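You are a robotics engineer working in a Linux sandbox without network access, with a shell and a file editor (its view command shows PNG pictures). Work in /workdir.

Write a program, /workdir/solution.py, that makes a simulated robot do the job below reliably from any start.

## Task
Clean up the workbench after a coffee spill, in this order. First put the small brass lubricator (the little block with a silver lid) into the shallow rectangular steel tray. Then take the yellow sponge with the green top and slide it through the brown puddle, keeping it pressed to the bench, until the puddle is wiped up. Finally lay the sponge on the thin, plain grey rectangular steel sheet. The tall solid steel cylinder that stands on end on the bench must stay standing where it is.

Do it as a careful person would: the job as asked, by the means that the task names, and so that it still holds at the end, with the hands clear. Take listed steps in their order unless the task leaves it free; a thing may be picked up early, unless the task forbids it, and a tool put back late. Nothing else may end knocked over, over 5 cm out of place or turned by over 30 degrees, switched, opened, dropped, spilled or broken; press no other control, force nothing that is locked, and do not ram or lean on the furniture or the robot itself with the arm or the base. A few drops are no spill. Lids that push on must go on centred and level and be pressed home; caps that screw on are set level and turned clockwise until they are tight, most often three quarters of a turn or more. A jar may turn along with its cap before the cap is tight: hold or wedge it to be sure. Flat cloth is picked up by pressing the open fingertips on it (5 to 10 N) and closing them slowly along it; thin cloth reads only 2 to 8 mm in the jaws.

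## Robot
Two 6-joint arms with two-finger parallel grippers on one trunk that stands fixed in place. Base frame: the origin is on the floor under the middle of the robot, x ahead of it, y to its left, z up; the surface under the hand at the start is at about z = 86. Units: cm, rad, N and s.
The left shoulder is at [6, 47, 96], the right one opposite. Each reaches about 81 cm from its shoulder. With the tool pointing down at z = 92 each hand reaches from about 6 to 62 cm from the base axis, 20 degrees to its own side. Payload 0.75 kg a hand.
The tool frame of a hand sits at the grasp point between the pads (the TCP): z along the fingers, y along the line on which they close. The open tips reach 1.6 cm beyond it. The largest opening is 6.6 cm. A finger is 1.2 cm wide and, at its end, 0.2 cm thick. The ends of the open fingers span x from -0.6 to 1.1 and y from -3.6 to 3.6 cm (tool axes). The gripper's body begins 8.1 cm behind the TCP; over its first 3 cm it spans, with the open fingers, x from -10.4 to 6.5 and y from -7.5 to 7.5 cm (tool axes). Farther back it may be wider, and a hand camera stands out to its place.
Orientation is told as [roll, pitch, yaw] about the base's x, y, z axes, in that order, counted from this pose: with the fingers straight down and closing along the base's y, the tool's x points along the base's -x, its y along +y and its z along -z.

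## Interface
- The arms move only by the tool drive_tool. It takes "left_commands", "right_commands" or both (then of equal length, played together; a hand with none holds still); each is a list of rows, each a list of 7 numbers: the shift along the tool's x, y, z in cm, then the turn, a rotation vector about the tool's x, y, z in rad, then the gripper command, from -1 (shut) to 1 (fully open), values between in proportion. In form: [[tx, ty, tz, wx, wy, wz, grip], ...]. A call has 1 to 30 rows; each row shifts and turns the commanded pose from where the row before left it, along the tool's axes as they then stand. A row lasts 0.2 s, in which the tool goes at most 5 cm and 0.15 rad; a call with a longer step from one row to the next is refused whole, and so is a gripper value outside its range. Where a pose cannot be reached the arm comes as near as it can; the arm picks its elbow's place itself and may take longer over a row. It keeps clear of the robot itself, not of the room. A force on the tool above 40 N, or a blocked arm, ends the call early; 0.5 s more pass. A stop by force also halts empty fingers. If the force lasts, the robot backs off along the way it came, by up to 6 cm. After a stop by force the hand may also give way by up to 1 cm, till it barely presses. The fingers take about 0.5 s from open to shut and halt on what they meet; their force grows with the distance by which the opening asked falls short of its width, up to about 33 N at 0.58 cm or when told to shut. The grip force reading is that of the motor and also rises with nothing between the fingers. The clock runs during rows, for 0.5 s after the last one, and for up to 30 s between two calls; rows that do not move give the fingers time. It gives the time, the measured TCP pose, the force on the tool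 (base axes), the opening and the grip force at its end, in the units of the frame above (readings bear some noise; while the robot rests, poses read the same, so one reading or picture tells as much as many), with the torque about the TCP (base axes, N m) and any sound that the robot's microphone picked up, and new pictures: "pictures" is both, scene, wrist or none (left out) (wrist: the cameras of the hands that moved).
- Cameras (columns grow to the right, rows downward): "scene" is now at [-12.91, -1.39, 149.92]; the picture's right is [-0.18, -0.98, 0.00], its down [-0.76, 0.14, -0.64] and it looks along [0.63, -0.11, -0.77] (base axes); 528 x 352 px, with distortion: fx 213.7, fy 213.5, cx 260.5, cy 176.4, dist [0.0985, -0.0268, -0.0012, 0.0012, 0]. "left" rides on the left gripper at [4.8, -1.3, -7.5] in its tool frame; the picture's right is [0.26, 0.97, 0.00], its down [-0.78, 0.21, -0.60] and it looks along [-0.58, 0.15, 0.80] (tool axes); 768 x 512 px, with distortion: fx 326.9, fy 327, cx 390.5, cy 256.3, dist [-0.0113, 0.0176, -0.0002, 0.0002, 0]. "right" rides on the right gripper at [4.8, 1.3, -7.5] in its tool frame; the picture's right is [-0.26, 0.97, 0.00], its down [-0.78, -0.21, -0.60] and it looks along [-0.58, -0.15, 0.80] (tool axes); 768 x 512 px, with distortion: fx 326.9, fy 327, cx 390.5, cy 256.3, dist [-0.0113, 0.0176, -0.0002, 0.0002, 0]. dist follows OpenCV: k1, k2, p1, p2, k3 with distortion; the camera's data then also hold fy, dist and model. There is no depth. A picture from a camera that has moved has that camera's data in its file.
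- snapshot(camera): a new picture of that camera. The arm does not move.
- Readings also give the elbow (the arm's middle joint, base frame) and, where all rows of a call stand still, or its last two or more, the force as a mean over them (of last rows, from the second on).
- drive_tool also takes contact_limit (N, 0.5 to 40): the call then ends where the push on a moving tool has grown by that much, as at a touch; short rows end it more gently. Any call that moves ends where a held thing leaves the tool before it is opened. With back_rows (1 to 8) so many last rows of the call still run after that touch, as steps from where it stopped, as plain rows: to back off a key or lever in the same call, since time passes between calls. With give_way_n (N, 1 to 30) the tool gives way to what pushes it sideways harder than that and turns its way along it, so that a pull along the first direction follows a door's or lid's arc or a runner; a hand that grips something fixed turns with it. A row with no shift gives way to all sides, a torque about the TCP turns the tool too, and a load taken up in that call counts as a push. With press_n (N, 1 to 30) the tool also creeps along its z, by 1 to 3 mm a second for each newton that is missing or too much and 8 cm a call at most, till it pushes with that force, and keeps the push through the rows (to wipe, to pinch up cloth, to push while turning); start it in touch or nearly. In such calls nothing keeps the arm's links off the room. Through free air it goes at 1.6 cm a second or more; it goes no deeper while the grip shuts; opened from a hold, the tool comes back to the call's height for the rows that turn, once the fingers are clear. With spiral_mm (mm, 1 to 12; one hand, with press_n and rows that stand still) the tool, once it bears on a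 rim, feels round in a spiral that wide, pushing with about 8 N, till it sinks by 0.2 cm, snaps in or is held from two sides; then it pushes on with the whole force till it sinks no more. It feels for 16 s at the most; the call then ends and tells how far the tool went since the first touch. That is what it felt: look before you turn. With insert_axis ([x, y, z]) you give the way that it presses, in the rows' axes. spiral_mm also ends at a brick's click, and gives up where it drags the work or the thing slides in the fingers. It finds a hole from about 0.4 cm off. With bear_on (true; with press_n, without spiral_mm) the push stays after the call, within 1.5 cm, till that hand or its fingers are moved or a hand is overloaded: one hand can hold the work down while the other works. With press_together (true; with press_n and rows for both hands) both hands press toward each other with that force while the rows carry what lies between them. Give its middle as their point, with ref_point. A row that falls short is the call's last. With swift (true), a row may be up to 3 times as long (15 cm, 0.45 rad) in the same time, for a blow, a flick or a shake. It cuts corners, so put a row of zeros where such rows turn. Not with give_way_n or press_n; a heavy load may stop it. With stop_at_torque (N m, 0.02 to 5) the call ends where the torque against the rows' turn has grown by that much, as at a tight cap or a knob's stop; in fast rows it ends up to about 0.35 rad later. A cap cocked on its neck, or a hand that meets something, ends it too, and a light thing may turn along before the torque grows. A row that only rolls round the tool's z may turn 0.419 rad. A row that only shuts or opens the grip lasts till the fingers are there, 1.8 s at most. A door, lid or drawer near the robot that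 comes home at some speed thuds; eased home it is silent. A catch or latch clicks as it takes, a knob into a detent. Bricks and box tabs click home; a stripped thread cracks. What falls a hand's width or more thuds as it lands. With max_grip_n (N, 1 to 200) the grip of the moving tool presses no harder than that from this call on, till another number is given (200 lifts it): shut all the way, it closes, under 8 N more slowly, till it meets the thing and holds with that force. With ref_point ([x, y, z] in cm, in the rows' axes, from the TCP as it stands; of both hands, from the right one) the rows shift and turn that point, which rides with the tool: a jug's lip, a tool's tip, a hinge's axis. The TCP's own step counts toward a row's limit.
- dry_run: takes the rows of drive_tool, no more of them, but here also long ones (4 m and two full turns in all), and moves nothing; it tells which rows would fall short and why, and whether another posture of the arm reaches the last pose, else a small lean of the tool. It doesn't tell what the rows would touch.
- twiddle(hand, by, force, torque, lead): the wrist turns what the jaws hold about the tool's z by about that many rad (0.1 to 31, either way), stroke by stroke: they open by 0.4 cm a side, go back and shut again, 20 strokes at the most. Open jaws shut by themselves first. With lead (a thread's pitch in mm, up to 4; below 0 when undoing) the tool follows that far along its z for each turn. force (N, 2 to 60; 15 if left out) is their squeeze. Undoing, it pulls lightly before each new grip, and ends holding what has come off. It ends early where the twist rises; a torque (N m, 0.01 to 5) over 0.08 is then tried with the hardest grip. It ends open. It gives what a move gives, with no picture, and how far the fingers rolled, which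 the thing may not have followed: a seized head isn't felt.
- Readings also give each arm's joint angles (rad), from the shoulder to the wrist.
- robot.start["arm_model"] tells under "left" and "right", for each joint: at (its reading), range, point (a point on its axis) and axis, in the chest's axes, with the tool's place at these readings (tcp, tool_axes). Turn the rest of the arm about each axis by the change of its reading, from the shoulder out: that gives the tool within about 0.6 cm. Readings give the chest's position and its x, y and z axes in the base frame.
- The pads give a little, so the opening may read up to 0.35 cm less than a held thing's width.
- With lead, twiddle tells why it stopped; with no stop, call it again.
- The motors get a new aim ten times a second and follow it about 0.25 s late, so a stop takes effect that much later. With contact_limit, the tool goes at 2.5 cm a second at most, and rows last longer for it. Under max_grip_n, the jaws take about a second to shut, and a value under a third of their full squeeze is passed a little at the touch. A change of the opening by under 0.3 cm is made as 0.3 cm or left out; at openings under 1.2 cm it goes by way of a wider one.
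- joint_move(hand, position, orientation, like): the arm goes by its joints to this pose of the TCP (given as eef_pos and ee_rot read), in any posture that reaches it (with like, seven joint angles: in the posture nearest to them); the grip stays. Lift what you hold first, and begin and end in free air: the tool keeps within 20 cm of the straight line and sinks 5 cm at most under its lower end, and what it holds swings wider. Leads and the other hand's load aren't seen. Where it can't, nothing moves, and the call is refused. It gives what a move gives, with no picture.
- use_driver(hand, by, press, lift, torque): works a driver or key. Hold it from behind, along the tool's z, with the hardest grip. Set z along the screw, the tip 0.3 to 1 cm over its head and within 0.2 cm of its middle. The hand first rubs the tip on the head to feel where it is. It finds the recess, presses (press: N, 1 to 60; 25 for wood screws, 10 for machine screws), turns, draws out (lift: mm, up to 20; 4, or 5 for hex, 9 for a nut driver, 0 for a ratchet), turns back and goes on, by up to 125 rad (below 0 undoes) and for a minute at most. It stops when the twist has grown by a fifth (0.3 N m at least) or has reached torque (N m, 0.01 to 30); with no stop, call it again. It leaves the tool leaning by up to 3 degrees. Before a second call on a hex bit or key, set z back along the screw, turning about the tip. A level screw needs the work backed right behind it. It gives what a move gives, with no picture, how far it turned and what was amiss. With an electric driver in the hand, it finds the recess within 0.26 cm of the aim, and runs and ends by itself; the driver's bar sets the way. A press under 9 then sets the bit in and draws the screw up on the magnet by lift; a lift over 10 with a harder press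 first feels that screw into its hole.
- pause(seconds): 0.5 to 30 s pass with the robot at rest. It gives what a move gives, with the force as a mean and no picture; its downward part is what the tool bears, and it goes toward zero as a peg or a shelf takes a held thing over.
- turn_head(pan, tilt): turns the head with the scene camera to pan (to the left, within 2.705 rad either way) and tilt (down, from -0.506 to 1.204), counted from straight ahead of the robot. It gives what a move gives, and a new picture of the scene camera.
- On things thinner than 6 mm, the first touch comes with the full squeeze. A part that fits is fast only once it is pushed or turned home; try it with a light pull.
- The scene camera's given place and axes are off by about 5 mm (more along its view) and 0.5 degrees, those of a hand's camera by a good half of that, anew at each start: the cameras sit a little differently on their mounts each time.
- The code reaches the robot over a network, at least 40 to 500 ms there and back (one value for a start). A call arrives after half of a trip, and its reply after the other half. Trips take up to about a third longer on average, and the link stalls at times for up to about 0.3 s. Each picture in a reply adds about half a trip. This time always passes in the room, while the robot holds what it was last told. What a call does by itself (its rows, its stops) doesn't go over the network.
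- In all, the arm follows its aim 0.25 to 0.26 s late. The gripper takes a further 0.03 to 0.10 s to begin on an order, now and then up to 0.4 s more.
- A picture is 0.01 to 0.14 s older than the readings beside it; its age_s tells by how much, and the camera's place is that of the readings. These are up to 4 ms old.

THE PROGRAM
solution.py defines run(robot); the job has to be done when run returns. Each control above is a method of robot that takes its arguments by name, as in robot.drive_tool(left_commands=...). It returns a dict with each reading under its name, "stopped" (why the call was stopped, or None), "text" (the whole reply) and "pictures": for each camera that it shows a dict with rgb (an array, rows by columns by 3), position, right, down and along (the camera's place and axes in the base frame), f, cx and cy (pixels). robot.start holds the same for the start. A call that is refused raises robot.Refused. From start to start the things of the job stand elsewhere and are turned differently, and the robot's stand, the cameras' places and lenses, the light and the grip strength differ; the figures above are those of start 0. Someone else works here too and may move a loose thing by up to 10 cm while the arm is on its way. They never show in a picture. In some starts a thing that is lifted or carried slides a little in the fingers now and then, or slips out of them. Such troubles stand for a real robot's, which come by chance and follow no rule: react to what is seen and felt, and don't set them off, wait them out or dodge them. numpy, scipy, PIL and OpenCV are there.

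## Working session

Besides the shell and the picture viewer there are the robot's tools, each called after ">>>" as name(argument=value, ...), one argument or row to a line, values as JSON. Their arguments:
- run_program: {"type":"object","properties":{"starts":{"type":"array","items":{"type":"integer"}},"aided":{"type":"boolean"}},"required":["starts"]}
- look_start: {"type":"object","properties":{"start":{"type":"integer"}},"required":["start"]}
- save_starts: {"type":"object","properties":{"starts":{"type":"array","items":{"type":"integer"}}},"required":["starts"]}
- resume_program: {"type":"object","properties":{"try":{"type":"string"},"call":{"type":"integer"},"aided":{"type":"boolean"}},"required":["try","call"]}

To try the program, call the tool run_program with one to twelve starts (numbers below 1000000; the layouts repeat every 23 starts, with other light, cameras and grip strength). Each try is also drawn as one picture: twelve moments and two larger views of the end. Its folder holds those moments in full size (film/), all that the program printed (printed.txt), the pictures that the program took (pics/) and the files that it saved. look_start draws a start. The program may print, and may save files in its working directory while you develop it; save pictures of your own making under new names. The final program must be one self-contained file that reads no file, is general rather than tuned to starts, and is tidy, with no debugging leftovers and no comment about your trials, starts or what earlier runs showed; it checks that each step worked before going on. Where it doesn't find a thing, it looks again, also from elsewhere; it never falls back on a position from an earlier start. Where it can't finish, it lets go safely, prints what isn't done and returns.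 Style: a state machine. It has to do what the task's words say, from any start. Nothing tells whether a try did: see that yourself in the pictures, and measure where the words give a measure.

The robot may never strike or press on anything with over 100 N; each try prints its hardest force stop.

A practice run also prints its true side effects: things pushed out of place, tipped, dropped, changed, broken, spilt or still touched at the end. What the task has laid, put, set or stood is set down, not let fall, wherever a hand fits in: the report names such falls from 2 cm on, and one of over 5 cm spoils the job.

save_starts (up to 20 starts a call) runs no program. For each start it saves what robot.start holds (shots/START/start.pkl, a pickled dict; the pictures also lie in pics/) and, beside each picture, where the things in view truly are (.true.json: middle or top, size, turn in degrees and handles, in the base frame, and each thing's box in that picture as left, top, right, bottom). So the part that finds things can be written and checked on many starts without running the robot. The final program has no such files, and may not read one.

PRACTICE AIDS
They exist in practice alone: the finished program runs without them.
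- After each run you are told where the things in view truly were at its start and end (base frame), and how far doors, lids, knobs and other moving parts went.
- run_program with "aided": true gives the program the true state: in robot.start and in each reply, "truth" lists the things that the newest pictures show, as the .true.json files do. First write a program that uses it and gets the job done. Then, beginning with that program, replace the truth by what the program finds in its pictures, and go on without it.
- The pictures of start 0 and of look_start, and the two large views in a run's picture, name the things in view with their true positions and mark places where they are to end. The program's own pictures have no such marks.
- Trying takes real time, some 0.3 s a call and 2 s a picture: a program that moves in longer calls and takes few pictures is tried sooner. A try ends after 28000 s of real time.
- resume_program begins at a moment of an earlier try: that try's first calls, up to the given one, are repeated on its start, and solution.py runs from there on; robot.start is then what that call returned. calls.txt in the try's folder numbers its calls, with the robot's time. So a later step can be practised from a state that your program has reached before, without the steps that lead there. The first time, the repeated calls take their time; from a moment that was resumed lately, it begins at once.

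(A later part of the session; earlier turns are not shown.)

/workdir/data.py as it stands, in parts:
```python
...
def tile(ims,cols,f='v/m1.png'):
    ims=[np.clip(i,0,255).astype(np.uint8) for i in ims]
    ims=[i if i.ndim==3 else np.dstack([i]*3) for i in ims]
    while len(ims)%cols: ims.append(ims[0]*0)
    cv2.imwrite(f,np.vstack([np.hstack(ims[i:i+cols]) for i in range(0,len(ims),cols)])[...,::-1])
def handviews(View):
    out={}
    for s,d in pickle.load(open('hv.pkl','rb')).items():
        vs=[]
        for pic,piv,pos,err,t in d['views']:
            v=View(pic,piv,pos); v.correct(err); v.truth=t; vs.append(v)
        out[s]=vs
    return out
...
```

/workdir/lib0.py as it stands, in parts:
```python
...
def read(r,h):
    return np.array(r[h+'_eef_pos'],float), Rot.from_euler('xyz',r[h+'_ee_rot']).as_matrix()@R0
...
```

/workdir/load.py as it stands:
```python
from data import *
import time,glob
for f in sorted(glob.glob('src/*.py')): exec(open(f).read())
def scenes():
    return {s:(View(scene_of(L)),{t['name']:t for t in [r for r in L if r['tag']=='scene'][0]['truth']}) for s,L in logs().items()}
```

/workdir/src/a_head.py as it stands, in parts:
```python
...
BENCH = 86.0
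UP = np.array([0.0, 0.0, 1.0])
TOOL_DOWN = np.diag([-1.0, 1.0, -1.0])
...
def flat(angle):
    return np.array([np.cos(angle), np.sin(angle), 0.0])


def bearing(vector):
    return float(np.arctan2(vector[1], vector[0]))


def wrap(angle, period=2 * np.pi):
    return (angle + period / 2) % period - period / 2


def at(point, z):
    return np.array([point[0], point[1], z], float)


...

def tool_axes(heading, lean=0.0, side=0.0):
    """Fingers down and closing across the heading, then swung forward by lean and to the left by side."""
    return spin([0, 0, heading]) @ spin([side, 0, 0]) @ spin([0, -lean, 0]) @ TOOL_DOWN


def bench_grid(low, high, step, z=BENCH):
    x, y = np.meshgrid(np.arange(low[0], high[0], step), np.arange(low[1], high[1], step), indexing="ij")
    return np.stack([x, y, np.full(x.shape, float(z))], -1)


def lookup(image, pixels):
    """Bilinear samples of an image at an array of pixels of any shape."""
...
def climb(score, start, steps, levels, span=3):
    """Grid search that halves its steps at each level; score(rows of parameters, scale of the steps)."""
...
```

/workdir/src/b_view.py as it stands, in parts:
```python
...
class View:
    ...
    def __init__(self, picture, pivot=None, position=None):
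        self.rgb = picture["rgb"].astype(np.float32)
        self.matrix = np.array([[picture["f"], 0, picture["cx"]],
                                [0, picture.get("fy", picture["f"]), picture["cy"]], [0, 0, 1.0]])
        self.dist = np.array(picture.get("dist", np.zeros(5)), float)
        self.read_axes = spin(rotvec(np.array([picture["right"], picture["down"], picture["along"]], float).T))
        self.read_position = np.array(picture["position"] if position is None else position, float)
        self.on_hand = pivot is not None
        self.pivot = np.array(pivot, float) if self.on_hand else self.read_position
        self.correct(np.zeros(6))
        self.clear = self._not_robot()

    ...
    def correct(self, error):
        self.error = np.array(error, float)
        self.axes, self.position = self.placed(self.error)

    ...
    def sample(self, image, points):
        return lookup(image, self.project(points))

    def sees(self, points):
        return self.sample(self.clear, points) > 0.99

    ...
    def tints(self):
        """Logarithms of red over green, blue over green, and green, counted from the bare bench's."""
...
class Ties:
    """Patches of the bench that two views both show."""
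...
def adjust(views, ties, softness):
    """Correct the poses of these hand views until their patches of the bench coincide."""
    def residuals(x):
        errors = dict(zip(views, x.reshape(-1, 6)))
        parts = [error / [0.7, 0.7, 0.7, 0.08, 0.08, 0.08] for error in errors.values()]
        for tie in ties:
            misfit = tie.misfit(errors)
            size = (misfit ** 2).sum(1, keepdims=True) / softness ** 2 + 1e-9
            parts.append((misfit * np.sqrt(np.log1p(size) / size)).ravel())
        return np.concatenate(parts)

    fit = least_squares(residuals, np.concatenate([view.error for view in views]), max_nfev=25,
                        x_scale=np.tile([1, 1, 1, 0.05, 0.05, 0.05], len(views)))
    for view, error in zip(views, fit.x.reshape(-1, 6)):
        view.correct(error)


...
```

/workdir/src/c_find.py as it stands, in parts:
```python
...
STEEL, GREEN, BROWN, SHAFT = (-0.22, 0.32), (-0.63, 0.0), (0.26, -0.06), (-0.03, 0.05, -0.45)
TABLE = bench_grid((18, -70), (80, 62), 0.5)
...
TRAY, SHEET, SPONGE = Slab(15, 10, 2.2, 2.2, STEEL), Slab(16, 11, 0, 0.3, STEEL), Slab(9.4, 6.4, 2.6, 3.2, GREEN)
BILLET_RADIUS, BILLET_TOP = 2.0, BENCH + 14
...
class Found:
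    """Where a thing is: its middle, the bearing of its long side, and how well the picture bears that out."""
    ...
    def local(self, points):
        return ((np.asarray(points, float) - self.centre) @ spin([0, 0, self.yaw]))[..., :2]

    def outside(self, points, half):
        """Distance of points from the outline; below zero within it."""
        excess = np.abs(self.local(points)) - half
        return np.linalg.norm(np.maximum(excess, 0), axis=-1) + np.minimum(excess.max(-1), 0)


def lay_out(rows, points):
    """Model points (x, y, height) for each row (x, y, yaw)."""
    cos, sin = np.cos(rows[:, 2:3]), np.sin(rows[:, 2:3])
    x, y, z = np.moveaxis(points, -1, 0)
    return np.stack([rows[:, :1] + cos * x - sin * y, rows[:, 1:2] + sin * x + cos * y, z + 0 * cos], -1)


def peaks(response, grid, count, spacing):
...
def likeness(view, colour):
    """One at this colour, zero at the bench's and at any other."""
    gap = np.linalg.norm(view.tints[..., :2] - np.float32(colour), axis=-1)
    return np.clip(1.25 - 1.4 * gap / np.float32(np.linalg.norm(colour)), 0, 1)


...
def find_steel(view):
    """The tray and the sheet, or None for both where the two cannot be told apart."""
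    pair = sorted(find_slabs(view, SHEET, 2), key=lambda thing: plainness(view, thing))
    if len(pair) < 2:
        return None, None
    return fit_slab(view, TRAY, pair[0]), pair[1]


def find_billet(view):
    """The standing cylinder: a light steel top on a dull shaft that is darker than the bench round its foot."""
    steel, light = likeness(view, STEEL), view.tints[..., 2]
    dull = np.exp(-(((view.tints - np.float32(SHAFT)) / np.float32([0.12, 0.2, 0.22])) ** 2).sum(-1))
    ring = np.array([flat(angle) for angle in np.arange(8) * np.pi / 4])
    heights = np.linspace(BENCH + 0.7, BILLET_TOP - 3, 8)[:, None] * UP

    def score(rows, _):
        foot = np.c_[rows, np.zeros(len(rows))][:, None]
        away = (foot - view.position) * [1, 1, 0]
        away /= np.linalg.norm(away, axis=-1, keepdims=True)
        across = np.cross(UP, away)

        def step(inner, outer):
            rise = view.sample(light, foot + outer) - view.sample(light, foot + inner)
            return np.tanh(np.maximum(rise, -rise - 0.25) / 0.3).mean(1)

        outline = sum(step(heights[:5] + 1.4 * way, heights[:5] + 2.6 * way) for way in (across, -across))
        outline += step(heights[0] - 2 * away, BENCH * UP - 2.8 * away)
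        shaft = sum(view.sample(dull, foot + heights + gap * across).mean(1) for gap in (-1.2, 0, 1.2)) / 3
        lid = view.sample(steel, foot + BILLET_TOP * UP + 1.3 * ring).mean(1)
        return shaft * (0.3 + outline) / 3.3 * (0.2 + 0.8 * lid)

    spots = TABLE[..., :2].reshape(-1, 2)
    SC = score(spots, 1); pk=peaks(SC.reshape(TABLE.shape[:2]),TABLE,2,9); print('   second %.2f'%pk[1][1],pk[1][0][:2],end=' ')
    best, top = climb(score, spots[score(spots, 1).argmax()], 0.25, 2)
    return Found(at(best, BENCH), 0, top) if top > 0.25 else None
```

```bash
cd /workdir && python - <<'E'
p='/workdir/src/c_find.py'; s=open(p).read()
import re
s=re.sub(r"    SC = score.*\n","",s)
s=s.replace("spots = TABLE[..., :2].reshape(-1, 2)\n","spots = TABLE[TABLE[..., 0] < 72][:, :2]\n").replace("if top > 0.25 else","if top > 0.3 else")
s+='''

def patch_of(x, y, z, step):
    return bench_grid((x[0], y[0]), (x[1] + 1e-6, y[1] + 1e-6), step, z).reshape(-1, 3)


def fit_lid(view, near, floor):
    """The upright lubricator by the two silver plates of its lid; its yaw points to the brighter one."""
    steel, z = likeness(view, STEEL), floor + 3
    plates = [patch_of(x, (-0.8, 0.8), z, 0.2) for x in ((-1.15, -0.75), (-0.05, 0.35))]
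    gap = patch_of((-0.4, -0.4), (-0.8, 0.8), z, 0.2)
    border = np.concatenate([patch_of((x, x), (-0.8, 0.8), z, 0.2) for x in (-1.6, 0.8)]
                            + [patch_of((-1.2, 0.4), (y, y), z, 0.2) for y in (-1.25, 1.25)])

    def mean(image, rows, points):
        return view.sample(image, lay_out(rows, points)).mean(1)

    def score(rows, _):
        lid = np.minimum(*(mean(steel, rows, plate) for plate in plates))
        return lid - 0.4 * mean(steel, rows, gap) - 0.8 * mean(steel, rows, border)

    rows = np.array([[*(near + 0.4 * flat(yaw))[:2], yaw] for yaw in np.arange(12) * np.pi / 12])
    fits = [climb(score, row, np.array([0.15, 0.15, 0.12]), 3, span=2) for row in rows[np.argsort(-score(rows, 1))[:4]]]
    best, top = max(fits, key=lambda fit: fit[1])
    if np.subtract(*(mean(view.tints[..., 2], best[None], plate) for plate in plates)) > 0:
        best = np.array([*(best - 0.8 * flat(best[2]))[:2], best[2] + np.pi])
    return Found(at(best, floor + 1.5), best[2], top)


def find_lid(view, near, radius, floor=BENCH):
    grid = bench_grid(near[:2] - radius - 2, near[:2] + radius + 2, 0.2, floor + 3)
    steel = view.sample(likeness(view, STEEL) * view.clear, grid)
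    response = 1.5 * cv2.blur(steel, (9, 9)) - 2 * cv2.blur(steel, (21, 21))
    fits = [fit_lid(view, point, floor) for point, value, _ in peaks(response, grid, 5, 2) if value > 0.15]
    print([round(f.score,2) for f in fits],end=' ')
    return max(fits, key=lambda fit: fit.score, default=None)
'''
open(p,'w').write(s)
E
cat > t17.py <<'E'
exec(open('load.py').read())
for s,vs in handviews(View).items():
    print(s,end=' ')
    for v in vs:
        t=v.truth; t0=time.time(); f=find_lid(v,np.array(t['centre']),20); 
        y=np.radians(t['yaw'])+np.pi/2
        print((f.centre-t['centre'])[:2].round(1),'%.0f'%np.degrees(wrap(f.yaw-y)),end=' | ')
    print('%.2f'%(time.time()-t0))
E
python t17.py
```

```text
1 [0.79, 0.18, 0.03, 0.25, 0.17] [ 0.6 -0. ] -1 | [0.85, 0.19, 0.03, -0.18, 0.28] [ 0.6 -0.1] -0 | [0.89, -0.03, 0.21, 0.17, 0.02] [ 0.6 -0.1] -0 | 0.12
2 [0.92, 0.22, 0.04, 0.26, 0.2] [-0.5 -1. ] -0 | [0.95, 0.23, 0.29, 0.02, 0.18] [-0.5 -1.1] -2 | [0.93, 0.19, 0.26, 0.26, 0.18] [-0.6 -1.1] -3 | 0.12
3 [0.18, 0.01, 0.92, 0.01, 0.26] [ 0.8 -0.2] 1 | [0.23, 0.23, 0.97, 0.21, 0.21] [ 0.7 -0.1] 1 | [0.97, 0.22, 0.3, 0.19, 0.22] [ 0.7 -0.2] 2 | 0.12
4 [0.04, 0.08, 0.91, 0.02, 0.02] [ 1.2 -0.1] 0 | [0.95, 0.23, 0.31, 0.2, 0.19] [ 1.1 -0.2] 0 | [0.97, 0.23, 0.31, 0.19, 0.21] [ 1.1 -0.3] -1 | 0.12
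5 [0.88, -0.03, 0.26, 0.03, -0.01] [ 0.3 -0.3] -1 | [0.92, 0.09, -0.0, 0.03, 0.16] [ 0.3 -0.3] -1 | [0.93, 0.23, 0.24, 0.29, 0.21] [ 0.3 -0.3] -1 | 0.11
6 [0.83, 0.19, 0.01, 0.04, -0.08] [1.2 0.5] -1 | [0.9, 0.01, 0.19, -0.0, 0.09] [1.2 0.5] -2 | [0.89, 0.02, 0.19, 0.02, 0.18] [1.1 0.4] -0 | 0.12
7 [0.88, 0.02, 0.04, 0.19, 0.04] [ 0.3 -0.1] 0 | [0.79, -0.09, 0.19, 0.09, 0.04] [ 0.3 -0.3] 0 | [0.04, 0.32, 0.2, -0.01, 0.76] [ 0.3 -0.3] 2 | 0.12
8 [0.04, 0.88, 0.2, 0.01, -0.01] [ 2.  -0.7] -1 | [0.21, 0.87, 0.02, 0.03, 0.03] [ 2.  -0.8] -3 | [0.96, 0.18, 0.17, 0.2, 0.21] [ 2.  -0.8] -2 | 0.12
9 [0.78, 0.0, 0.0, 0.26, 0.01] [-0.6 -0.6] -0 | [0.72, 0.27, 0.01, 0.26, 0.18] [-0.7 -0.7] -1 | [0.68, 0.19, 0.28, 0.17, 0.17] [-0.7 -0.8] -1 | 0.12
10 [0.84, 0.19, 0.26, 0.2, 0.02] [-0.2  0.7] -0 | [0.09, 0.85, 0.18, -0.04, 0.21] [-0.3  0.7] -2 | [0.24, 0.87, 0.37, 0.22, 0.23] [-0.1  0.6] 0 | 0.12
11 [0.89, 0.26, 0.22, 0.19, 0.19] [ 0.7 -0. ] 1 | [0.94, 0.26, 0.28, 0.19, 0.19] [ 0.6 -0.1] -1 | [0.96, 0.28, 0.14, 0.3, 0.19] [ 0.6 -0.1] 2 | 0.12
12 [0.92, 0.23, 0.21, -0.02, 0.0] [0.8 0.4] -2 | [0.15, 0.88, 0.01, 0.27, 0.31] [0.8 0.4] -2 | [0.18, 0.84, 0.23, 0.05, 0.3] [0.7 0.4] -3 | 0.12
13 [0.88, 0.24, 0.23, 0.27, 0.05] [ 0.2 -0.1] 0 | [0.26, 0.93, 0.21, 0.3, 0.19] [ 0.1 -0.2] -1 | [0.97, 0.25, 0.23, 0.31, 0.22] [ 0.1 -0.2] 1 | 0.12
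14 [0.78, 0.19, 0.26, 0.04, 0.18] [0.3 1.3] 1 | [0.71, 0.04, -0.19, 0.16, 0.04] [0.3 1.3] -0 | [0.75, -0.17, 0.12, 0.2, 0.25] [0.3 1.3] 0 | 0.12
15 [0.04, 0.91, 0.28, 0.19, 0.19] [-0.2  0.6] -1 | [0.98, 0.24, 0.1, 0.15, 0.21] [-0.1  0.6] 0 | [0.97, 0.17, 0.21, 0.16, 0.15] [-0.2  0.5] 0 | 0.12
16 [0.79, 0.27, 0.23, 0.22, 0.19] [-0.9  0. ] 1 | [0.71, 0.25, 0.17, 0.24, 0.15] [-1.  0.] 4 | [0.88, 0.28, 0.18, 0.29, 0.18] [-0.9 -0. ] -1 | 0.12
17 [0.19, 0.88, 0.25, 0.2, 0.21] [ 0.6 -0.5] -2 | [0.25, 0.93, 0.24, 0.24, 0.3] [ 0.5 -0.5] -3 | [0.95, 0.24, 0.33, 0.19, 0.22] [ 0.5 -0.5] -3 | 0.12
18 [0.23, 0.22, 0.24, 0.02, 0.95] [-0.1  0.2] 0 | [0.23, 0.97, 0.3, 0.19, 0.19] [-0.2  0.1] -1 | [0.28, 0.98, 0.21, 0.3, 0.2] [-0.3  0.1] 3 | 0.12
19 [0.92, 0.13, 0.25, 0.25, 0.09] [-0.2 -0.2] -0 | [0.96, 0.26, 0.08, 0.19, 0.19] [-0.3 -0.2] -0 | [0.96, 0.24, 0.29, 0.2, 0.19] [-0.4 -0.5] 2 | 0.12
20 [0.85, -0.02, -0.03, 0.27, 0.26] [0.6 0.4] 0 | [0.86, 0.03, 0.03, 0.02, 0.01] [0.5 0.4] 0 | [0.89, 0.27, 0.22, 0.16, 0.16] [0.6 0.3] 0 | 0.12
21 [0.84, 0.24, 0.19, 0.16, 0.23] [-0.   0.2] 1 | [0.82, 0.28, 0.28, 0.2, 0.19] [-0.1  0.1] 1 | [0.83, 0.29, 0.19, -0.01, 0.2] [-0.1  0.1] 1 | 0.12
22 [0.76, 0.01, 0.02, 0.11, 0.01] [0.5 1.2] 2 | [0.88, 0.2, 0.17, 0.14, 0.23] [0.5 1.1] 1 | [0.89, 0.23, 0.18, 0.17, 0.21] [0.5 1.1] 3 | 0.12
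```

```bash
cd /workdir && python - <<'E'
p='/workdir/src/c_find.py'; s=open(p).read()
s=s.replace("    print([round(f.score,2) for f in fits],end=' ')\n","")
s+='''

def block_candidates(view, count=4):
    """Small dark things on bare bench, those with a silver top first."""
    light = view.sample(view.tints[..., 2], TABLE + UP)
    warmth = view.sample(view.tints[..., 0] - view.tints[..., 1], TABLE + UP)
    lid = cv2.blur(view.sample(likeness(view, STEEL), TABLE + 3 * UP), (3, 3))
    patch = np.linalg.norm(bench_grid((-5, -5), (5.1, 5.1), 0.5)[..., :2], axis=-1)
    ring = ((patch > 3) & (patch < 4.5)).astype(np.float32)
    bare = cv2.filter2D(((light > -0.35) & (np.abs(warmth) < 0.2)).astype(np.float32), -1, ring / ring.sum())
    dark = np.clip(-cv2.blur(light, (3, 3)), 0, 0.6)
    response = (dark + 0.5 * lid) * bare ** 2 * (TABLE[..., 0] < 66)
    return [Found(point, 0, value) for point, value, _ in peaks(response, TABLE + 1.5 * UP, count, 5) if value > 0.25]


def find_puddle(view, where=None):
    """Points of the bench that are wet with coffee."""
    grid = bench_grid((20, -50), (70, 50), 0.3)
    wet = (view.sample(likeness(view, BROWN) * (view.tints[..., 2] < -0.4), grid) > 0.4).astype(np.uint8)
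    count, labels, stats, _ = cv2.connectedComponentsWithStats(wet)
    print(np.sort(stats[1:, cv2.CC_STAT_AREA])[::-1][:3] * .09, end=' ')
    return grid[labels == 1 + stats[1:, cv2.CC_STAT_AREA].argmax()] if count > 1 else grid[:0, 0]
'''
open(p,'w').write(s)
E
cat > t18.py <<'E'
exec(open('load.py').read())
ims=[]
for s,(v,T) in scenes().items():
    c=block_candidates(v); P=find_puddle(v); t=np.array(T['brass lubricator']['centre'])
    print(s,P.mean(0)[:2].round(0),np.ptp(P,axis=0)[:2],[((f.centre-t)[:2].round(0).tolist(),round(f.score,2)) for f in c])
E
python t18.py
```

```text
[48.42  0.27  0.09] 0 [39.  6.] [8.1 8.1] [([0.0, 1.0], 0.88), ([20.0, -55.0], 0.72), ([8.0, 67.0], 0.55), ([22.0, 73.0], 0.5)]
[53.73  2.34  1.71] 1 [40.  5.] [8.1 9.3] [([0.0, 0.0], 0.94), ([18.0, 62.0], 0.56), ([25.0, 62.0], 0.5), ([32.0, 68.0], 0.49)]
[46.89  0.18] 2 [43. -0.] [7.8 8.7] [([-1.0, -2.0], 0.82), ([15.0, 61.0], 0.57), ([29.0, 67.0], 0.54), ([22.0, 78.0], 0.53)]
[54.36  0.63  0.09] 3 [39.  1.] [7.5 9.3] [([0.0, -0.0], 0.92), ([13.0, 58.0], 0.55), ([27.0, 64.0], 0.48), ([20.0, 58.0], 0.47)]
[42.39  1.08  0.72] 4 [40. 10.] [8.1 7.2] [([1.0, -0.0], 0.8), ([25.0, 65.0], 0.65), ([10.0, 60.0], 0.54), ([21.0, 36.0], 0.44)]
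[48.15  1.08  0.81] 5 [39. 10.] [7.8 8.1] [([0.0, -0.0], 0.88), ([29.0, 74.0], 0.64), ([14.0, 68.0], 0.57), ([22.0, 69.0], 0.54)]
[52.29  0.99  0.9 ] 6 [40. 11.] [8.1 8.7] [([0.0, -0.0], 0.79), ([18.0, 63.0], 0.57), ([-13.0, -44.0], 0.42), ([30.0, 48.0], 0.41)]
[34.38  0.18  0.09] 7 [39.  4.] [8.1 7.2] [([-0.0, 0.0], 0.89), ([20.0, 51.0], 0.57), ([27.0, 52.0], 0.47), ([34.0, 57.0], 0.45)]
[49.59  0.54  0.27] 8 [40.  5.] [8.1 8.4] [([2.0, -1.0], 0.79), ([15.0, 54.0], 0.53), ([29.0, 60.0], 0.45), ([22.0, 55.0], 0.44)]
[21.24  6.48  1.44] 9 [38. 13.] [7.8 5.1] [([-1.0, -1.0], 0.9), ([8.0, 57.0], 0.57), ([14.0, 56.0], 0.53), ([-8.0, -74.0], 0.5)]
[48.06  0.27  0.27] 10 [38.  1.] [7.5 8.7] [([-0.0, 1.0], 0.93), ([14.0, 59.0], 0.57), ([26.0, -57.0], 0.5), ([33.0, 75.0], 0.47)]
[42.75  1.89  1.08] 11 [39. 10.] [8.1 7.8] [([1.0, -0.0], 0.83), ([21.0, 67.0], 0.6), ([6.0, 62.0], 0.58), ([14.0, 63.0], 0.48)]
[52.47  1.08  0.09] 12 [39.  6.] [8.4 8.7] [([0.0, 1.0], 0.82), ([17.0, 54.0], 0.56), ([32.0, 60.0], 0.45), ([24.0, 54.0], 0.44)]
[44.19  0.9   0.09] 13 [39.  5.] [7.2 9.3] [([-0.0, 0.0], 0.88), ([6.0, 55.0], 0.55), ([-24.0, -48.0], 0.49), ([21.0, 61.0], 0.46)]
[39.78  1.62  1.17] 14 [44. 11.] [8.4 9. ] [([0.0, 1.0], 0.94), ([25.0, -70.0], 0.6), ([17.0, 58.0], 0.58), ([24.0, 58.0], 0.45)]
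[49.05  0.54  0.36] 15 [39.  1.] [7.5 9. ] [([-0.0, 1.0], 0.95), ([16.0, 71.0], 0.53), ([30.0, 77.0], 0.45), ([23.0, 71.0], 0.44)]
[37.8   0.81  0.36] 16 [42.  6.] [6.9 8.7] [([-1.0, 0.0], 0.85), ([8.0, 66.0], 0.6), ([22.0, 72.0], 0.52), ([15.0, 66.0], 0.45)]
[42.75  0.27  0.09] 17 [44.  6.] [7.8 9. ] [([1.0, -0.0], 0.85), ([10.0, 54.0], 0.55), ([17.0, 55.0], 0.44), ([22.0, 39.0], 0.42)]
[34.83  3.78  1.8 ] 18 [38.  5.] [8.1 8.1] [([-1.0, 0.0], 0.88), ([22.0, -65.0], 0.73), ([9.0, 56.0], 0.54), ([24.0, 62.0], 0.46)]
[51.03  4.23  1.17] 19 [38.  0.] [7.5 9.3] [([-1.0, 0.0], 0.83), ([5.0, 68.0], 0.59), ([19.0, 74.0], 0.52), ([13.0, -22.0], 0.48)]
[48.6   0.81  0.27] 20 [39.  6.] [7.8 8.1] [([1.0, 1.0], 0.95), ([13.0, 67.0], 0.52), ([28.0, 73.0], 0.48), ([21.0, 68.0], 0.48)]
[49.05  1.17] 21 [38.  5.] [7.8 8.4] [([-0.0, 0.0], 0.84), ([0.0, 62.0], 0.52), ([14.0, 68.0], 0.49), ([20.0, 34.0], 0.48)]
[47.34  2.7   0.81] 22 [39. 11.] [8.1 9.3] [([23.0, -58.0], 1.0), ([0.0, 2.0], 0.91), ([18.0, -58.0], 0.81), ([26.0, 74.0], 0.55)]
```

```bash
cd /workdir
python - <<'E'
p='/workdir/src/a_head.py'; s=open(p).read()
i=s.index('def tool_axes'); j=s.index('def bench_grid')
s=s[:i]+s[j:]
open(p,'w').write(s)

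p='/workdir/src/b_view.py'; s=open(p).read()
s=s.replace('''        self.correct(np.zeros(6))
        self.clear''','''        self.doubt = np.repeat([0.7, 0.08] if self.on_hand else [0.6, 0.01], 3)
        self.correct(np.zeros(6))
        self.clear''')
s=s.replace("parts = [error / [0.7, 0.7, 0.7, 0.08, 0.08, 0.08] for error in errors.values()]","parts = [error / view.doubt for view, error in errors.items()]")
s=s.replace("Correct the poses of these hand views until","Correct the poses of these views until")
open(p,'w').write(s)
E
cat > t19.py <<'E'
exec(open('load.py').read())
S=scenes(); A=[]
for s,vs in handviews(View).items():
    scene,T=S[s]; t=vs[-1].truth; f0=find_lid(vs[-1],np.array(t['centre']),8); z0=vs[-1].error[2]
    ties=[]
    for i,v in enumerate(vs): ties+=[Ties(scene,v,.3,1.2)]+[Ties(u,v,max(u.height,v.height)/180,.7) for u in vs[:i]]
    t0=time.time(); adjust([scene]+vs,ties,1.5); t0=time.time()-t0
    f=find_lid(vs[-1],np.array(t['centre']),8); tray,sheet=find_steel(scene)
    A.append(np.r_[(f0.centre-t['centre'])[:2],(f.centre-t['centre'])[:2],(sheet.centre-T['steel tender panel']['centre'])[:2],z0,vs[-1].error[:3]])
    print(s,A[-1],np.degrees(scene.error[3:]),round(t0,1))
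print(np.sqrt((np.array(A)**2).mean(0)))
E
python t19.py
```

```text
1 [ 0.6  -0.1  -0.46  0.47 -0.32  0.23  0.71 -0.06 -0.04  0.5 ] [0.22 0.57 0.17] 0.1
2 [-0.55 -1.08 -0.35 -0.36 -1.13 -0.21 -0.2  -0.3  -0.22 -0.2 ] [0.06 0.3  0.32] 0.1
3 [ 0.67 -0.18 -0.5  -0.38 -0.85 -0.12  0.1  -0.07 -0.04  0.02] [-0.54  0.56  0.11] 0.1
4 [ 1.1  -0.25 -0.36 -0.56 -1.2  -0.09  0.46 -0.36 -0.16  0.26] [-0.78  1.03  0.25] 0.1
5 [ 0.26 -0.3  -0.02 -0.13 -0.56 -0.27  0.46 -0.3  -0.06  0.43] [-0.39  0.55  0.53] 0.1
6 [ 1.12  0.4  -0.36 -0.17 -0.71  0.35 -0.03 -0.23  0.12 -0.14] [-0.4   0.8  -0.13] 0.1
7 [ 0.32 -0.33 -0.92 -0.12 -0.89 -0.12  0.03 -0.24 -0.1  -0.11] [ 0.12  1.3  -0.02] 0.1
8 [ 2.01 -0.8   0.72 -1.18  0.19 -1.    0.76  0.04 -0.03  0.6 ] [-0.18  0.68  0.04] 0.1
9 [-0.7  -0.78 -0.71 -0.49 -0.8   0.09 -0.28 -0.13 -0.19 -0.24] [-0.24  0.25  0.48] 0.1
10 [-0.15  0.62 -0.31 -0.14 -1.06 -0.58  0.38 -0.49  0.15  0.41] [-0.4   0.63 -0.05] 0.1
11 [ 0.63 -0.09 -0.1  -0.25 -0.77  0.28  0.38  0.02 -0.23  0.3 ] [-0.65  0.3   0.46] 0.1
12 [ 0.75  0.39  0.18  0.05 -0.42 -0.    0.46 -0.21  0.    0.37] [-0.41  0.66  0.28] 0.1
13 [ 0.06 -0.18 -0.94 -0.33 -1.17 -0.66 -0.04 -0.2  -0.03 -0.07] [-0.73  0.53  0.48] 0.1
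14 [ 0.3   1.26 -0.34  0.53 -0.2   0.45  0.67 -0.06  0.07  0.59] [-0.21  0.38 -0.15] 0.1
15 [-0.17  0.5  -0.77  0.34 -0.69  0.06  0.31 -0.4   0.24  0.28] [-0.12  0.6   0.09] 0.1
16 [-0.89 -0.05 -0.91 -0.36 -1.73 -0.17  0.12 -0.44  0.01  0.19] [-0.86  0.5   0.61] 0.1
17 [ 0.49 -0.55 -0.15 -0.73 -0.76 -0.69  0.   -0.22 -0.08 -0.01] [-0.75  0.5   0.38] 0.1
18 [-0.25  0.13 -0.65 -0.73 -1.06 -0.5  -0.07 -0.34  0.22 -0.06] [-0.86  0.42  0.35] 0.1
19 [-0.39 -0.48 -1.11 -0.06 -1.3   0.1   0.13 -0.45 -0.02 -0.06] [-0.08  1.15  0.54] 0.2
20 [ 0.57  0.32 -0.01  0.38 -0.64  0.12  0.58 -0.16 -0.06  0.51] [-0.22  0.74  0.5 ] 0.1
21 [-0.11  0.06 -1.06  0.33 -2.3  -0.25  0.13 -0.63 -0.13 -0.03] [-0.38  0.99  0.51] 0.2
22 [ 0.45  1.06 -1.31  0.98 -1.92  0.63  0.14 -0.51  0.26 -0.08] [-0.2   1.49  0.26] 0.2
[0.71 0.57 0.67 0.5  1.07 0.41 0.37 0.31 0.14 0.31]
```

```bash
cd /workdir && python - <<'E'
p='/workdir/src/b_view.py'; s=open(p).read()
s=s.replace('''        self.doubt = np.repeat([0.7, 0.08] if self.on_hand else [0.6, 0.01], 3)
''','')
s=s.replace("parts = [error / view.doubt for view, error in errors.items()]","parts = [error / [0.7, 0.7, 0.7, 0.08, 0.08, 0.08] for error in errors.values()]")
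s=s.replace("Correct the poses of these views until","Correct the poses of these hand views until")
open(p,'w').write(s)
p='/workdir/src/c_find.py'; s=open(p).read()
i=s.index('def find_puddle'); s=s[:i]
s=s.replace("* (TABLE[..., 0] < 66)","* (TABLE[..., 0] < 66) * (np.abs(TABLE[..., 1]) < 45)")
s+='''def wetness(view, points):
    """One where coffee stands, less where only a film is left; shadows and grey stains give zero."""
    tints = view.sample(view.tints, points)
    return np.minimum((tints[..., 0] - 0.02) / 0.2, -tints[..., 2] / 0.35) * view.sees(points)


def find_puddle(view):
    """Points of the bench that the puddle covers, or None."""
    grid = bench_grid((20, -45), (68, 45), 0.4)
    wet = cv2.morphologyEx((wetness(view, grid) > 0.45).astype(np.uint8), cv2.MORPH_CLOSE, np.ones((3, 3)))
    count, labels, stats, _ = cv2.connectedComponentsWithStats(wet)
    areas = stats[1:, cv2.CC_STAT_AREA] * 0.16
    print(np.sort(areas)[::-1][:3],end=' ')
    return grid[labels == 1 + areas.argmax()] if count > 1 and areas.max() > 10 else None


def room_map(mask):
    """For each cell of TABLE, the distance to the nearest marked one; below zero within the marked ones."""
    mask = mask.astype(np.uint8)
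    return 0.5 * (cv2.distanceTransform(1 - mask, cv2.DIST_L2, 5) - cv2.distanceTransform(mask, cv2.DIST_L2, 5))


def room_at(room, points):
    cells = (np.asarray(points)[..., :2] - TABLE[0, 0, :2]) / 0.5
    return lookup(room, np.clip(cells, 0, np.array(room.shape) - 1)[..., ::-1])


def clutter(view):
    """Cells of TABLE that hold something of bright steel, and those that hold anything else."""
    tints = view.sample(view.tints, TABLE)
    steel = view.sample(likeness(view, STEEL), TABLE) > 0.4
    odd = (np.linalg.norm(tints[..., :2], axis=-1) > 0.2) | (tints[..., 2] < -0.55)
    near_steel = cv2.dilate(steel.astype(np.uint8), np.ones((3, 3))) > 0
    other = cv2.morphologyEx((odd & ~near_steel).astype(np.uint8), cv2.MORPH_OPEN, np.ones((3, 3)))
    return steel, other > 0
'''
open(p,'w').write(s)
E
cat > t20.py <<'E'
exec(open('load.py').read())
ims=[]
for s,(v,T) in scenes().items():
    P=find_puddle(v); print(s,np.ptp(P,axis=0)[:2],end='|')
    st,ot=clutter(v); im=v.sample(v.rgb,TABLE)*.7; im[st]=(120,160,255); im[ot]=(255,60,60); im[wetness(v,TABLE)>.45]=(255,255,0)
    ims.append(im[::-1,::-1])
tile(ims,5)
E
python t20.py
```

```text
[58.08  0.16] 0 [8.  8.8]|[65.6   2.4   1.76] 1 [ 8.4 10. ]|[57.44  0.48  0.32] 2 [7.6 8.8]|[61.76  0.96  0.32] 3 [8.  9.6]|[62.72  1.28  0.96] 4 [8.4 9.2]|[64.96  1.92  1.12] 5 [ 8.4 10. ]|[60.96  0.64  0.16] 6 [8.  9.2]|[64.64  1.28  0.96] 7 [8.4 9.6]|[59.36  0.96  0.64] 8 [8.  8.8]|[64.48  3.04  1.28] 9 [ 8.4 10. ]|[58.88  2.56  1.12] 10 [8.4 8.8]|[65.76  3.84  1.92] 11 [ 8.4 10. ]|[63.04  0.32  0.32] 12 [ 8.4 10. ]|[62.56  1.76] 13 [ 8.4 10. ]|[63.84  1.76  1.12] 14 [8.8 9.6]|[58.72  0.64  0.48] 15 [8.  9.2]|[61.76  1.44  0.32] 16 [8.  9.6]|[62.56  0.32] 17 [ 8.4 10. ]|[64.64  8.96  1.92] 18 [8.4 9.6]|[65.76  7.52  2.08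] 19 [ 8.4 10. ]|[61.12  2.56  2.24] 20 [8.  9.2]|[56.96  2.24] 21 [8.  8.8]|[64.48  1.76  1.28] 22 [ 8. 10.]|
```

View /workdir/v/m1.png

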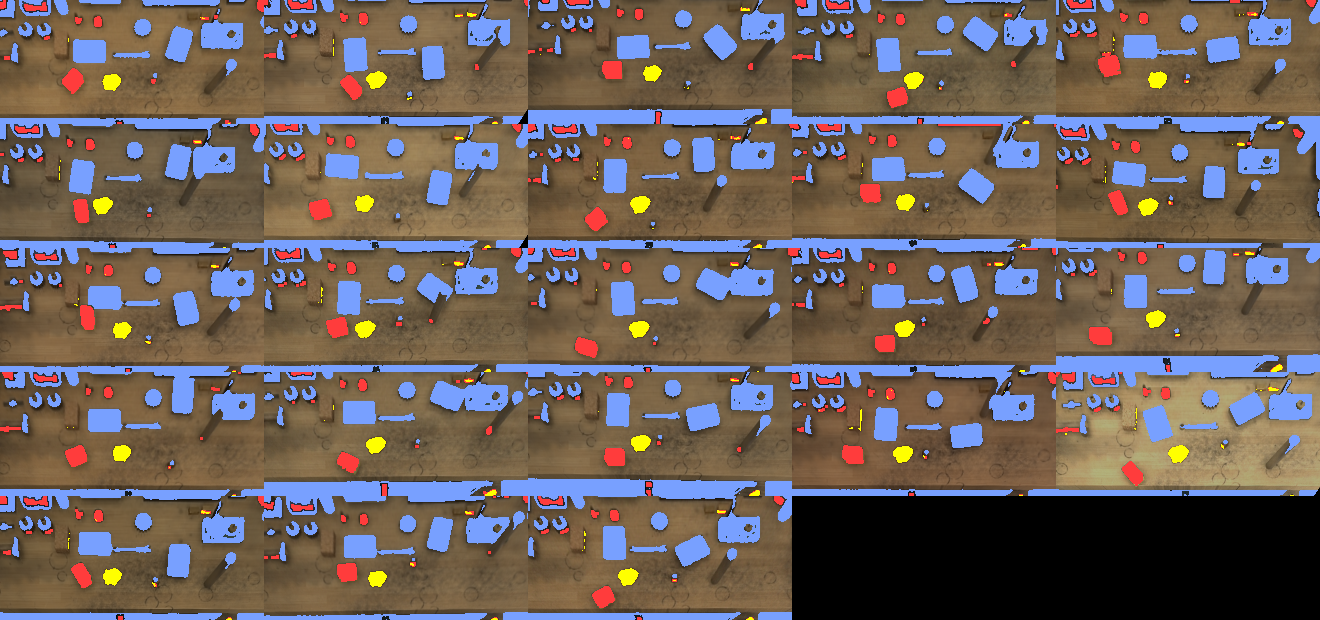

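```bash
cd /workdir && python - <<'E'
p='/workdir/src/c_find.py'; s=open(p).read()
s=s.replace("    print(np.sort(areas)[::-1][:3],end=' ')\n","").replace("areas.max() > 10","areas.max() > 15")
i=s.index('def clutter'); s=s[:i]
s+='''def clutter(view):
    """Cells of TABLE that are not bare bench, and among them those of dark machinery, which may stand tall."""
    tints = view.sample(view.tints, TABLE)
    odd = (np.linalg.norm(tints[..., :2], axis=-1) > 0.2) | (tints[..., 2] < -0.6)
    dark = (tints[..., 2] < -0.3) & (tints[..., 1] - tints[..., 0] > 0.25)
    return odd, cv2.morphologyEx(dark.astype(np.uint8), cv2.MORPH_OPEN, np.ones((3, 3))) > 0
'''
open(p,'w').write(s)
E
cat > src/d_arm.py <<'E'

# ---------------------------------------------------------------- arms
# A pose is (x, y, z, heading, lean, side) of the point between the fingertips: the fingers point down and close
# across the heading, then swing forward by lean and to the left by side.

TIP = np.array([0.4, 0.0, 1.6])
UPPER_ARM, FOREARM, WRIST_TO_TIP = 30.6, 30.0, np.array([0.4, 0.0, 21.6])
JAWS = 6.6


def pose_at(point, heading, lean=0.0, side=0.0):
    return np.array([*point, heading, lean, side], float)


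def axes_of(poses):
    angles = np.asarray(poses)[..., [3, 5, 4]] * [1, 1, -1]
    turns = Rotation.from_euler("ZXY", angles.reshape(-1, 3)).as_matrix()
    return (turns @ TOOL_DOWN).reshape(angles.shape[:-1] + (3, 3))


def backed_off(poses, rise):
    """The same poses, drawn back along the fingers until they are this much higher."""
    fingers = axes_of(poses)[..., 2]
    return poses + np.concatenate([fingers * rise / fingers[..., 2:], 0 * fingers], -1)


def line(start, end, step):
    """Poses from start (left out) to end, no more than step apart and within a row's turn."""
    gap = end - start
    count = max(1, int(np.ceil(max(np.linalg.norm(gap[:3]) / step, np.abs(gap[3:]).sum() / 0.12))))
    return start + gap * np.arange(1, count + 1)[:, None] / count


def gripper_hull():
    rim = [(x, y) for x in np.linspace(-10.4, 6.5, 7) for y in np.linspace(-7.5, 7.5, 7) if abs(y) > 7 or abs(x + 2) > 8]
    body = [(x, y, z) for x, y in rim for z in (-8.1, -13)] + [(6.5, 0, -6.5)]
    fingers = [(x, y * way, z) for x, y, z in ((0.4, 3.6, 1.6), (2, 5, -2), (-1.5, 5, -2), (0, 6, -5)) for way in (-1, 1)]
    return np.array(body + fingers) - TIP


HULL = gripper_hull()


class Room:
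    """What the arms have to keep clear of."""

    def __init__(self, billet, machinery):
        self.billet, self.machinery = billet, room_map(machinery)

    def billet_gap(self, points):
        across = np.linalg.norm(points[..., :2] - self.billet[:2], axis=-1) - BILLET_RADIUS
        above = points[..., 2] - BILLET_TOP
        return np.hypot(np.maximum(across, 0), np.maximum(above, 0)) + np.minimum(np.maximum(across, above), 0)

    def risk(self, shoulder, poses):
        """Zero for an easy pose, above RISKY for one that is out of reach or comes too close to something."""
        poses = np.asarray(poses).reshape(-1, 6)
        axes = axes_of(poses)
        wrist = poses[:, :3] - axes @ WRIST_TO_TIP
        span = wrist - shoulder
        length = np.linalg.norm(span, axis=1, keepdims=True)
        outward = span / length
        upward = UP - outward * outward[:, 2:]
        upward /= np.linalg.norm(upward, axis=1, keepdims=True)
        along = np.minimum((length ** 2 + UPPER_ARM ** 2 - FOREARM ** 2) / (2 * length), UPPER_ARM)
        elbow = shoulder + along * outward + np.sqrt(UPPER_ARM ** 2 - along ** 2) * upward
        forearm = (wrist - elbow) / np.linalg.norm(wrist - elbow, axis=1, keepdims=True)
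        bend = np.arccos(np.clip((forearm * axes[..., 2]).sum(1), -1, 1))
        roll = np.abs(poses[:, 3] - np.arctan2(span[:, 1], span[:, 0]))
        links = np.stack([elbow + share * (wrist - elbow) for share in np.linspace(0, 1, 11)]
                         + [wrist + reach * axes[..., 2] for reach in (3, 6)], 1)
        hull = poses[:, None, :3] + HULL @ axes.transpose(0, 2, 1)
        gap = np.minimum(self.billet_gap(hull).min(1), self.billet_gap(links).min(1) - 3.5)
        crowding = np.clip(np.minimum(2.5 - room_at(self.machinery, hull), BENCH + 13 - hull[..., 2]), 0, 4)
        lowest = hull[:, HULL[:, 2] < -8, 2].min(1)

        def ramp(value, easy, limit):
            return RISKY * np.maximum((value - easy) / (limit - easy), 0) ** 2

        return (ramp(length[:, 0], 56.5, 60.0) + ramp(length[:, 0], 24, 17) + ramp(bend, 1.95, 2.2) + ramp(bend, 0.5, 0.2)
                + ramp(roll, 1.3, 2.6) + ramp(gap, 6, 1) + ramp(lowest, BENCH + 4.5, BENCH + 3) + 2 * crowding.mean(1))


RISKY = 10.0
E
cat > t21.py <<'E'
exec(open('load.py').read())
sh=np.array([6,-47,96.]); ims=[]
for s,(v,T) in scenes().items():
    tray,sheet=find_steel(v); b=find_billet(v); odd,dark=clutter(v); dark&=(tray.outside(TABLE,TRAY.half)>2.5)&(TABLE[...,0]>35); room=Room(b.centre,dark)
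    spots=lay_out(np.array([[*tray.centre[:2],tray.yaw]]),patch_of((-3.5,3.5),(-1,1),87.2,1.))[0]
    rad=bearing(tray.centre-sh)
    P=np.array([[*p,rad+h,l,sd] for p in spots for h in np.arange(-1.6,1.61,.2) for l in (0,.15,.3,.45,.55) for sd in(-.15,0,.15)])
    t0=time.time(); c=np.maximum(room.risk(sh,P),room.risk(sh,backed_off(P,4.2)))+2*P[:,4]**2+20*P[:,5]**2+.03*((P[:,:2]-tray.centre[:2])**2).sum(1); t0=time.time()-t0
    q=P[c.argmin()]; ax=axes_of(q); hull=q[:3]+HULL@ax.T
    print(s,'cost %.1f'%c.min(),'loc',tray.local(q[:3]),'h %.1f'%(q[3]-rad),q[4:],'gap %.1f'%room.billet_gap(hull).min(),'len %.1f'%np.linalg.norm(q[:3]-ax@WRIST_TO_TIP-sh),'crank %.1f'%np.linalg.norm((hull[hull[:,2]<99]-T['mesh rig crank']['handles'][0])[:,:2],axis=1).min() if 'mesh rig crank' in T else '',round(t0,2))
    im=v.sample(v.rgb,TABLE)*.8; im[dark]=(255,60,60); ij=((hull[:,:2]-TABLE[0,0,:2])/.5).round().astype(int).clip(0,[123,263]); im[ij[:,0],ij[:,1]]=(255,255,0)
    ims.append(cv2.resize(im[::-1,::-1][:,100:240],None,fx=1.5,fy=1.5,interpolation=0))
tile(ims,6)
E
python t21.py
```

```text
0 cost 0.0 loc [-0.5 -0. ] h 1.2 [0. 0.] gap 14.7 len 55.4 crank 7.5 0.09
1 cost 0.0 loc [-0.5  0. ] h -1.2 [0. 0.] gap 9.3 len 48.8 crank 12.7 0.09
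2 cost 0.0 loc [-0.5  0. ] h -0.4 [0. 0.] gap 8.5 len 53.9 crank 3.5 0.08
3 cost 0.1 loc [-0.5  0. ] h -0.6 [0.15 0.  ] gap 11.4 len 55.6 crank 5.7 0.08
4 cost 0.0 loc [-0.5 -0. ] h -1.2 [0. 0.] gap 16.1 len 55.0 crank 4.6 0.08
5 cost 0.2 loc [ 0.5 -1. ] h -0.2 [0.15 0.  ] gap 8.0 len 55.2 crank 3.1 0.08
6 cost 0.2 loc [ 1.5 -1. ] h 1.2 [0. 0.] gap 5.6 len 46.8 crank 10.8 0.08
7 cost 0.2 loc [-0.5 -0. ] h -0.6 [0.3 0. ] gap 11.1 len 56.3 crank 7.9 0.08
8 cost 0.1 loc [-0.5  1. ] h 0.8 [0. 0.] gap 7.5 len 45.5 crank 11.1 0.08
9 cost 0.0 loc [-0.5  0. ] h -1.2 [0. 0.] gap 8.2 len 53.6 crank 7.7 0.08
10 cost 0.0 loc [-0.5  0. ] h -1.2 [0. 0.] gap 6.3 len 46.2 crank 10.1 0.08
11 cost 0.5 loc [ 1.5 -1. ] h 1.0 [0.3 0. ] gap 5.3 len 56.3 crank 4.5 0.08
12 cost 0.1 loc [0.5 0. ] h -0.0 [0.15 0.  ] gap 18.4 len 55.2 crank 3.7 0.08
13 cost 0.1 loc [-1.5  0. ] h -0.4 [0.15 0.  ] gap 13.4 len 55.8 crank 9.2 0.08
14 cost 1.1 loc [-3.5  1. ] h 0.2 [0.55 0.  ] gap 8.6 len 56.5 crank 9.5 0.08
15 cost 0.2 loc [-1.5 -0. ] h -0.2 [0.3 0. ] gap 6.4 len 56.3 crank 9.4 0.08
16 cost 0.2 loc [-0.5  1. ] h -0.2 [0.3 0. ] gap 12.4 len 56.6 crank 4.3 0.08
17 cost 0.0 loc [-0.5 -0. ] h -1.2 [0. 0.] gap 14.1 len 55.4 crank 7.9 0.08
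18 cost 0.0 loc [ 0.5 -0. ] h 0.2 [0. 0.] gap 6.0 len 48.0 crank 15.1 0.08
19 cost 0.1 loc [-0.5 -0. ] h -0.2 [0.15 0.  ] gap 17.2 len 53.9 crank 4.2 0.08
20 cost 0.0 loc [-0.5  0. ] h -1.2 [0. 0.] gap 8.2 len 45.8 crank 10.7 0.08
21 cost 0.1 loc [-0.5 -0. ] h -0.2 [0.15 0.  ] gap 15.0 len 55.9 crank 7.9 0.08
22 cost 0.0 loc [-0.5  0. ] h -1.2 [0. 0.] gap 7.6 len 53.7 crank 7.1 0.08
```

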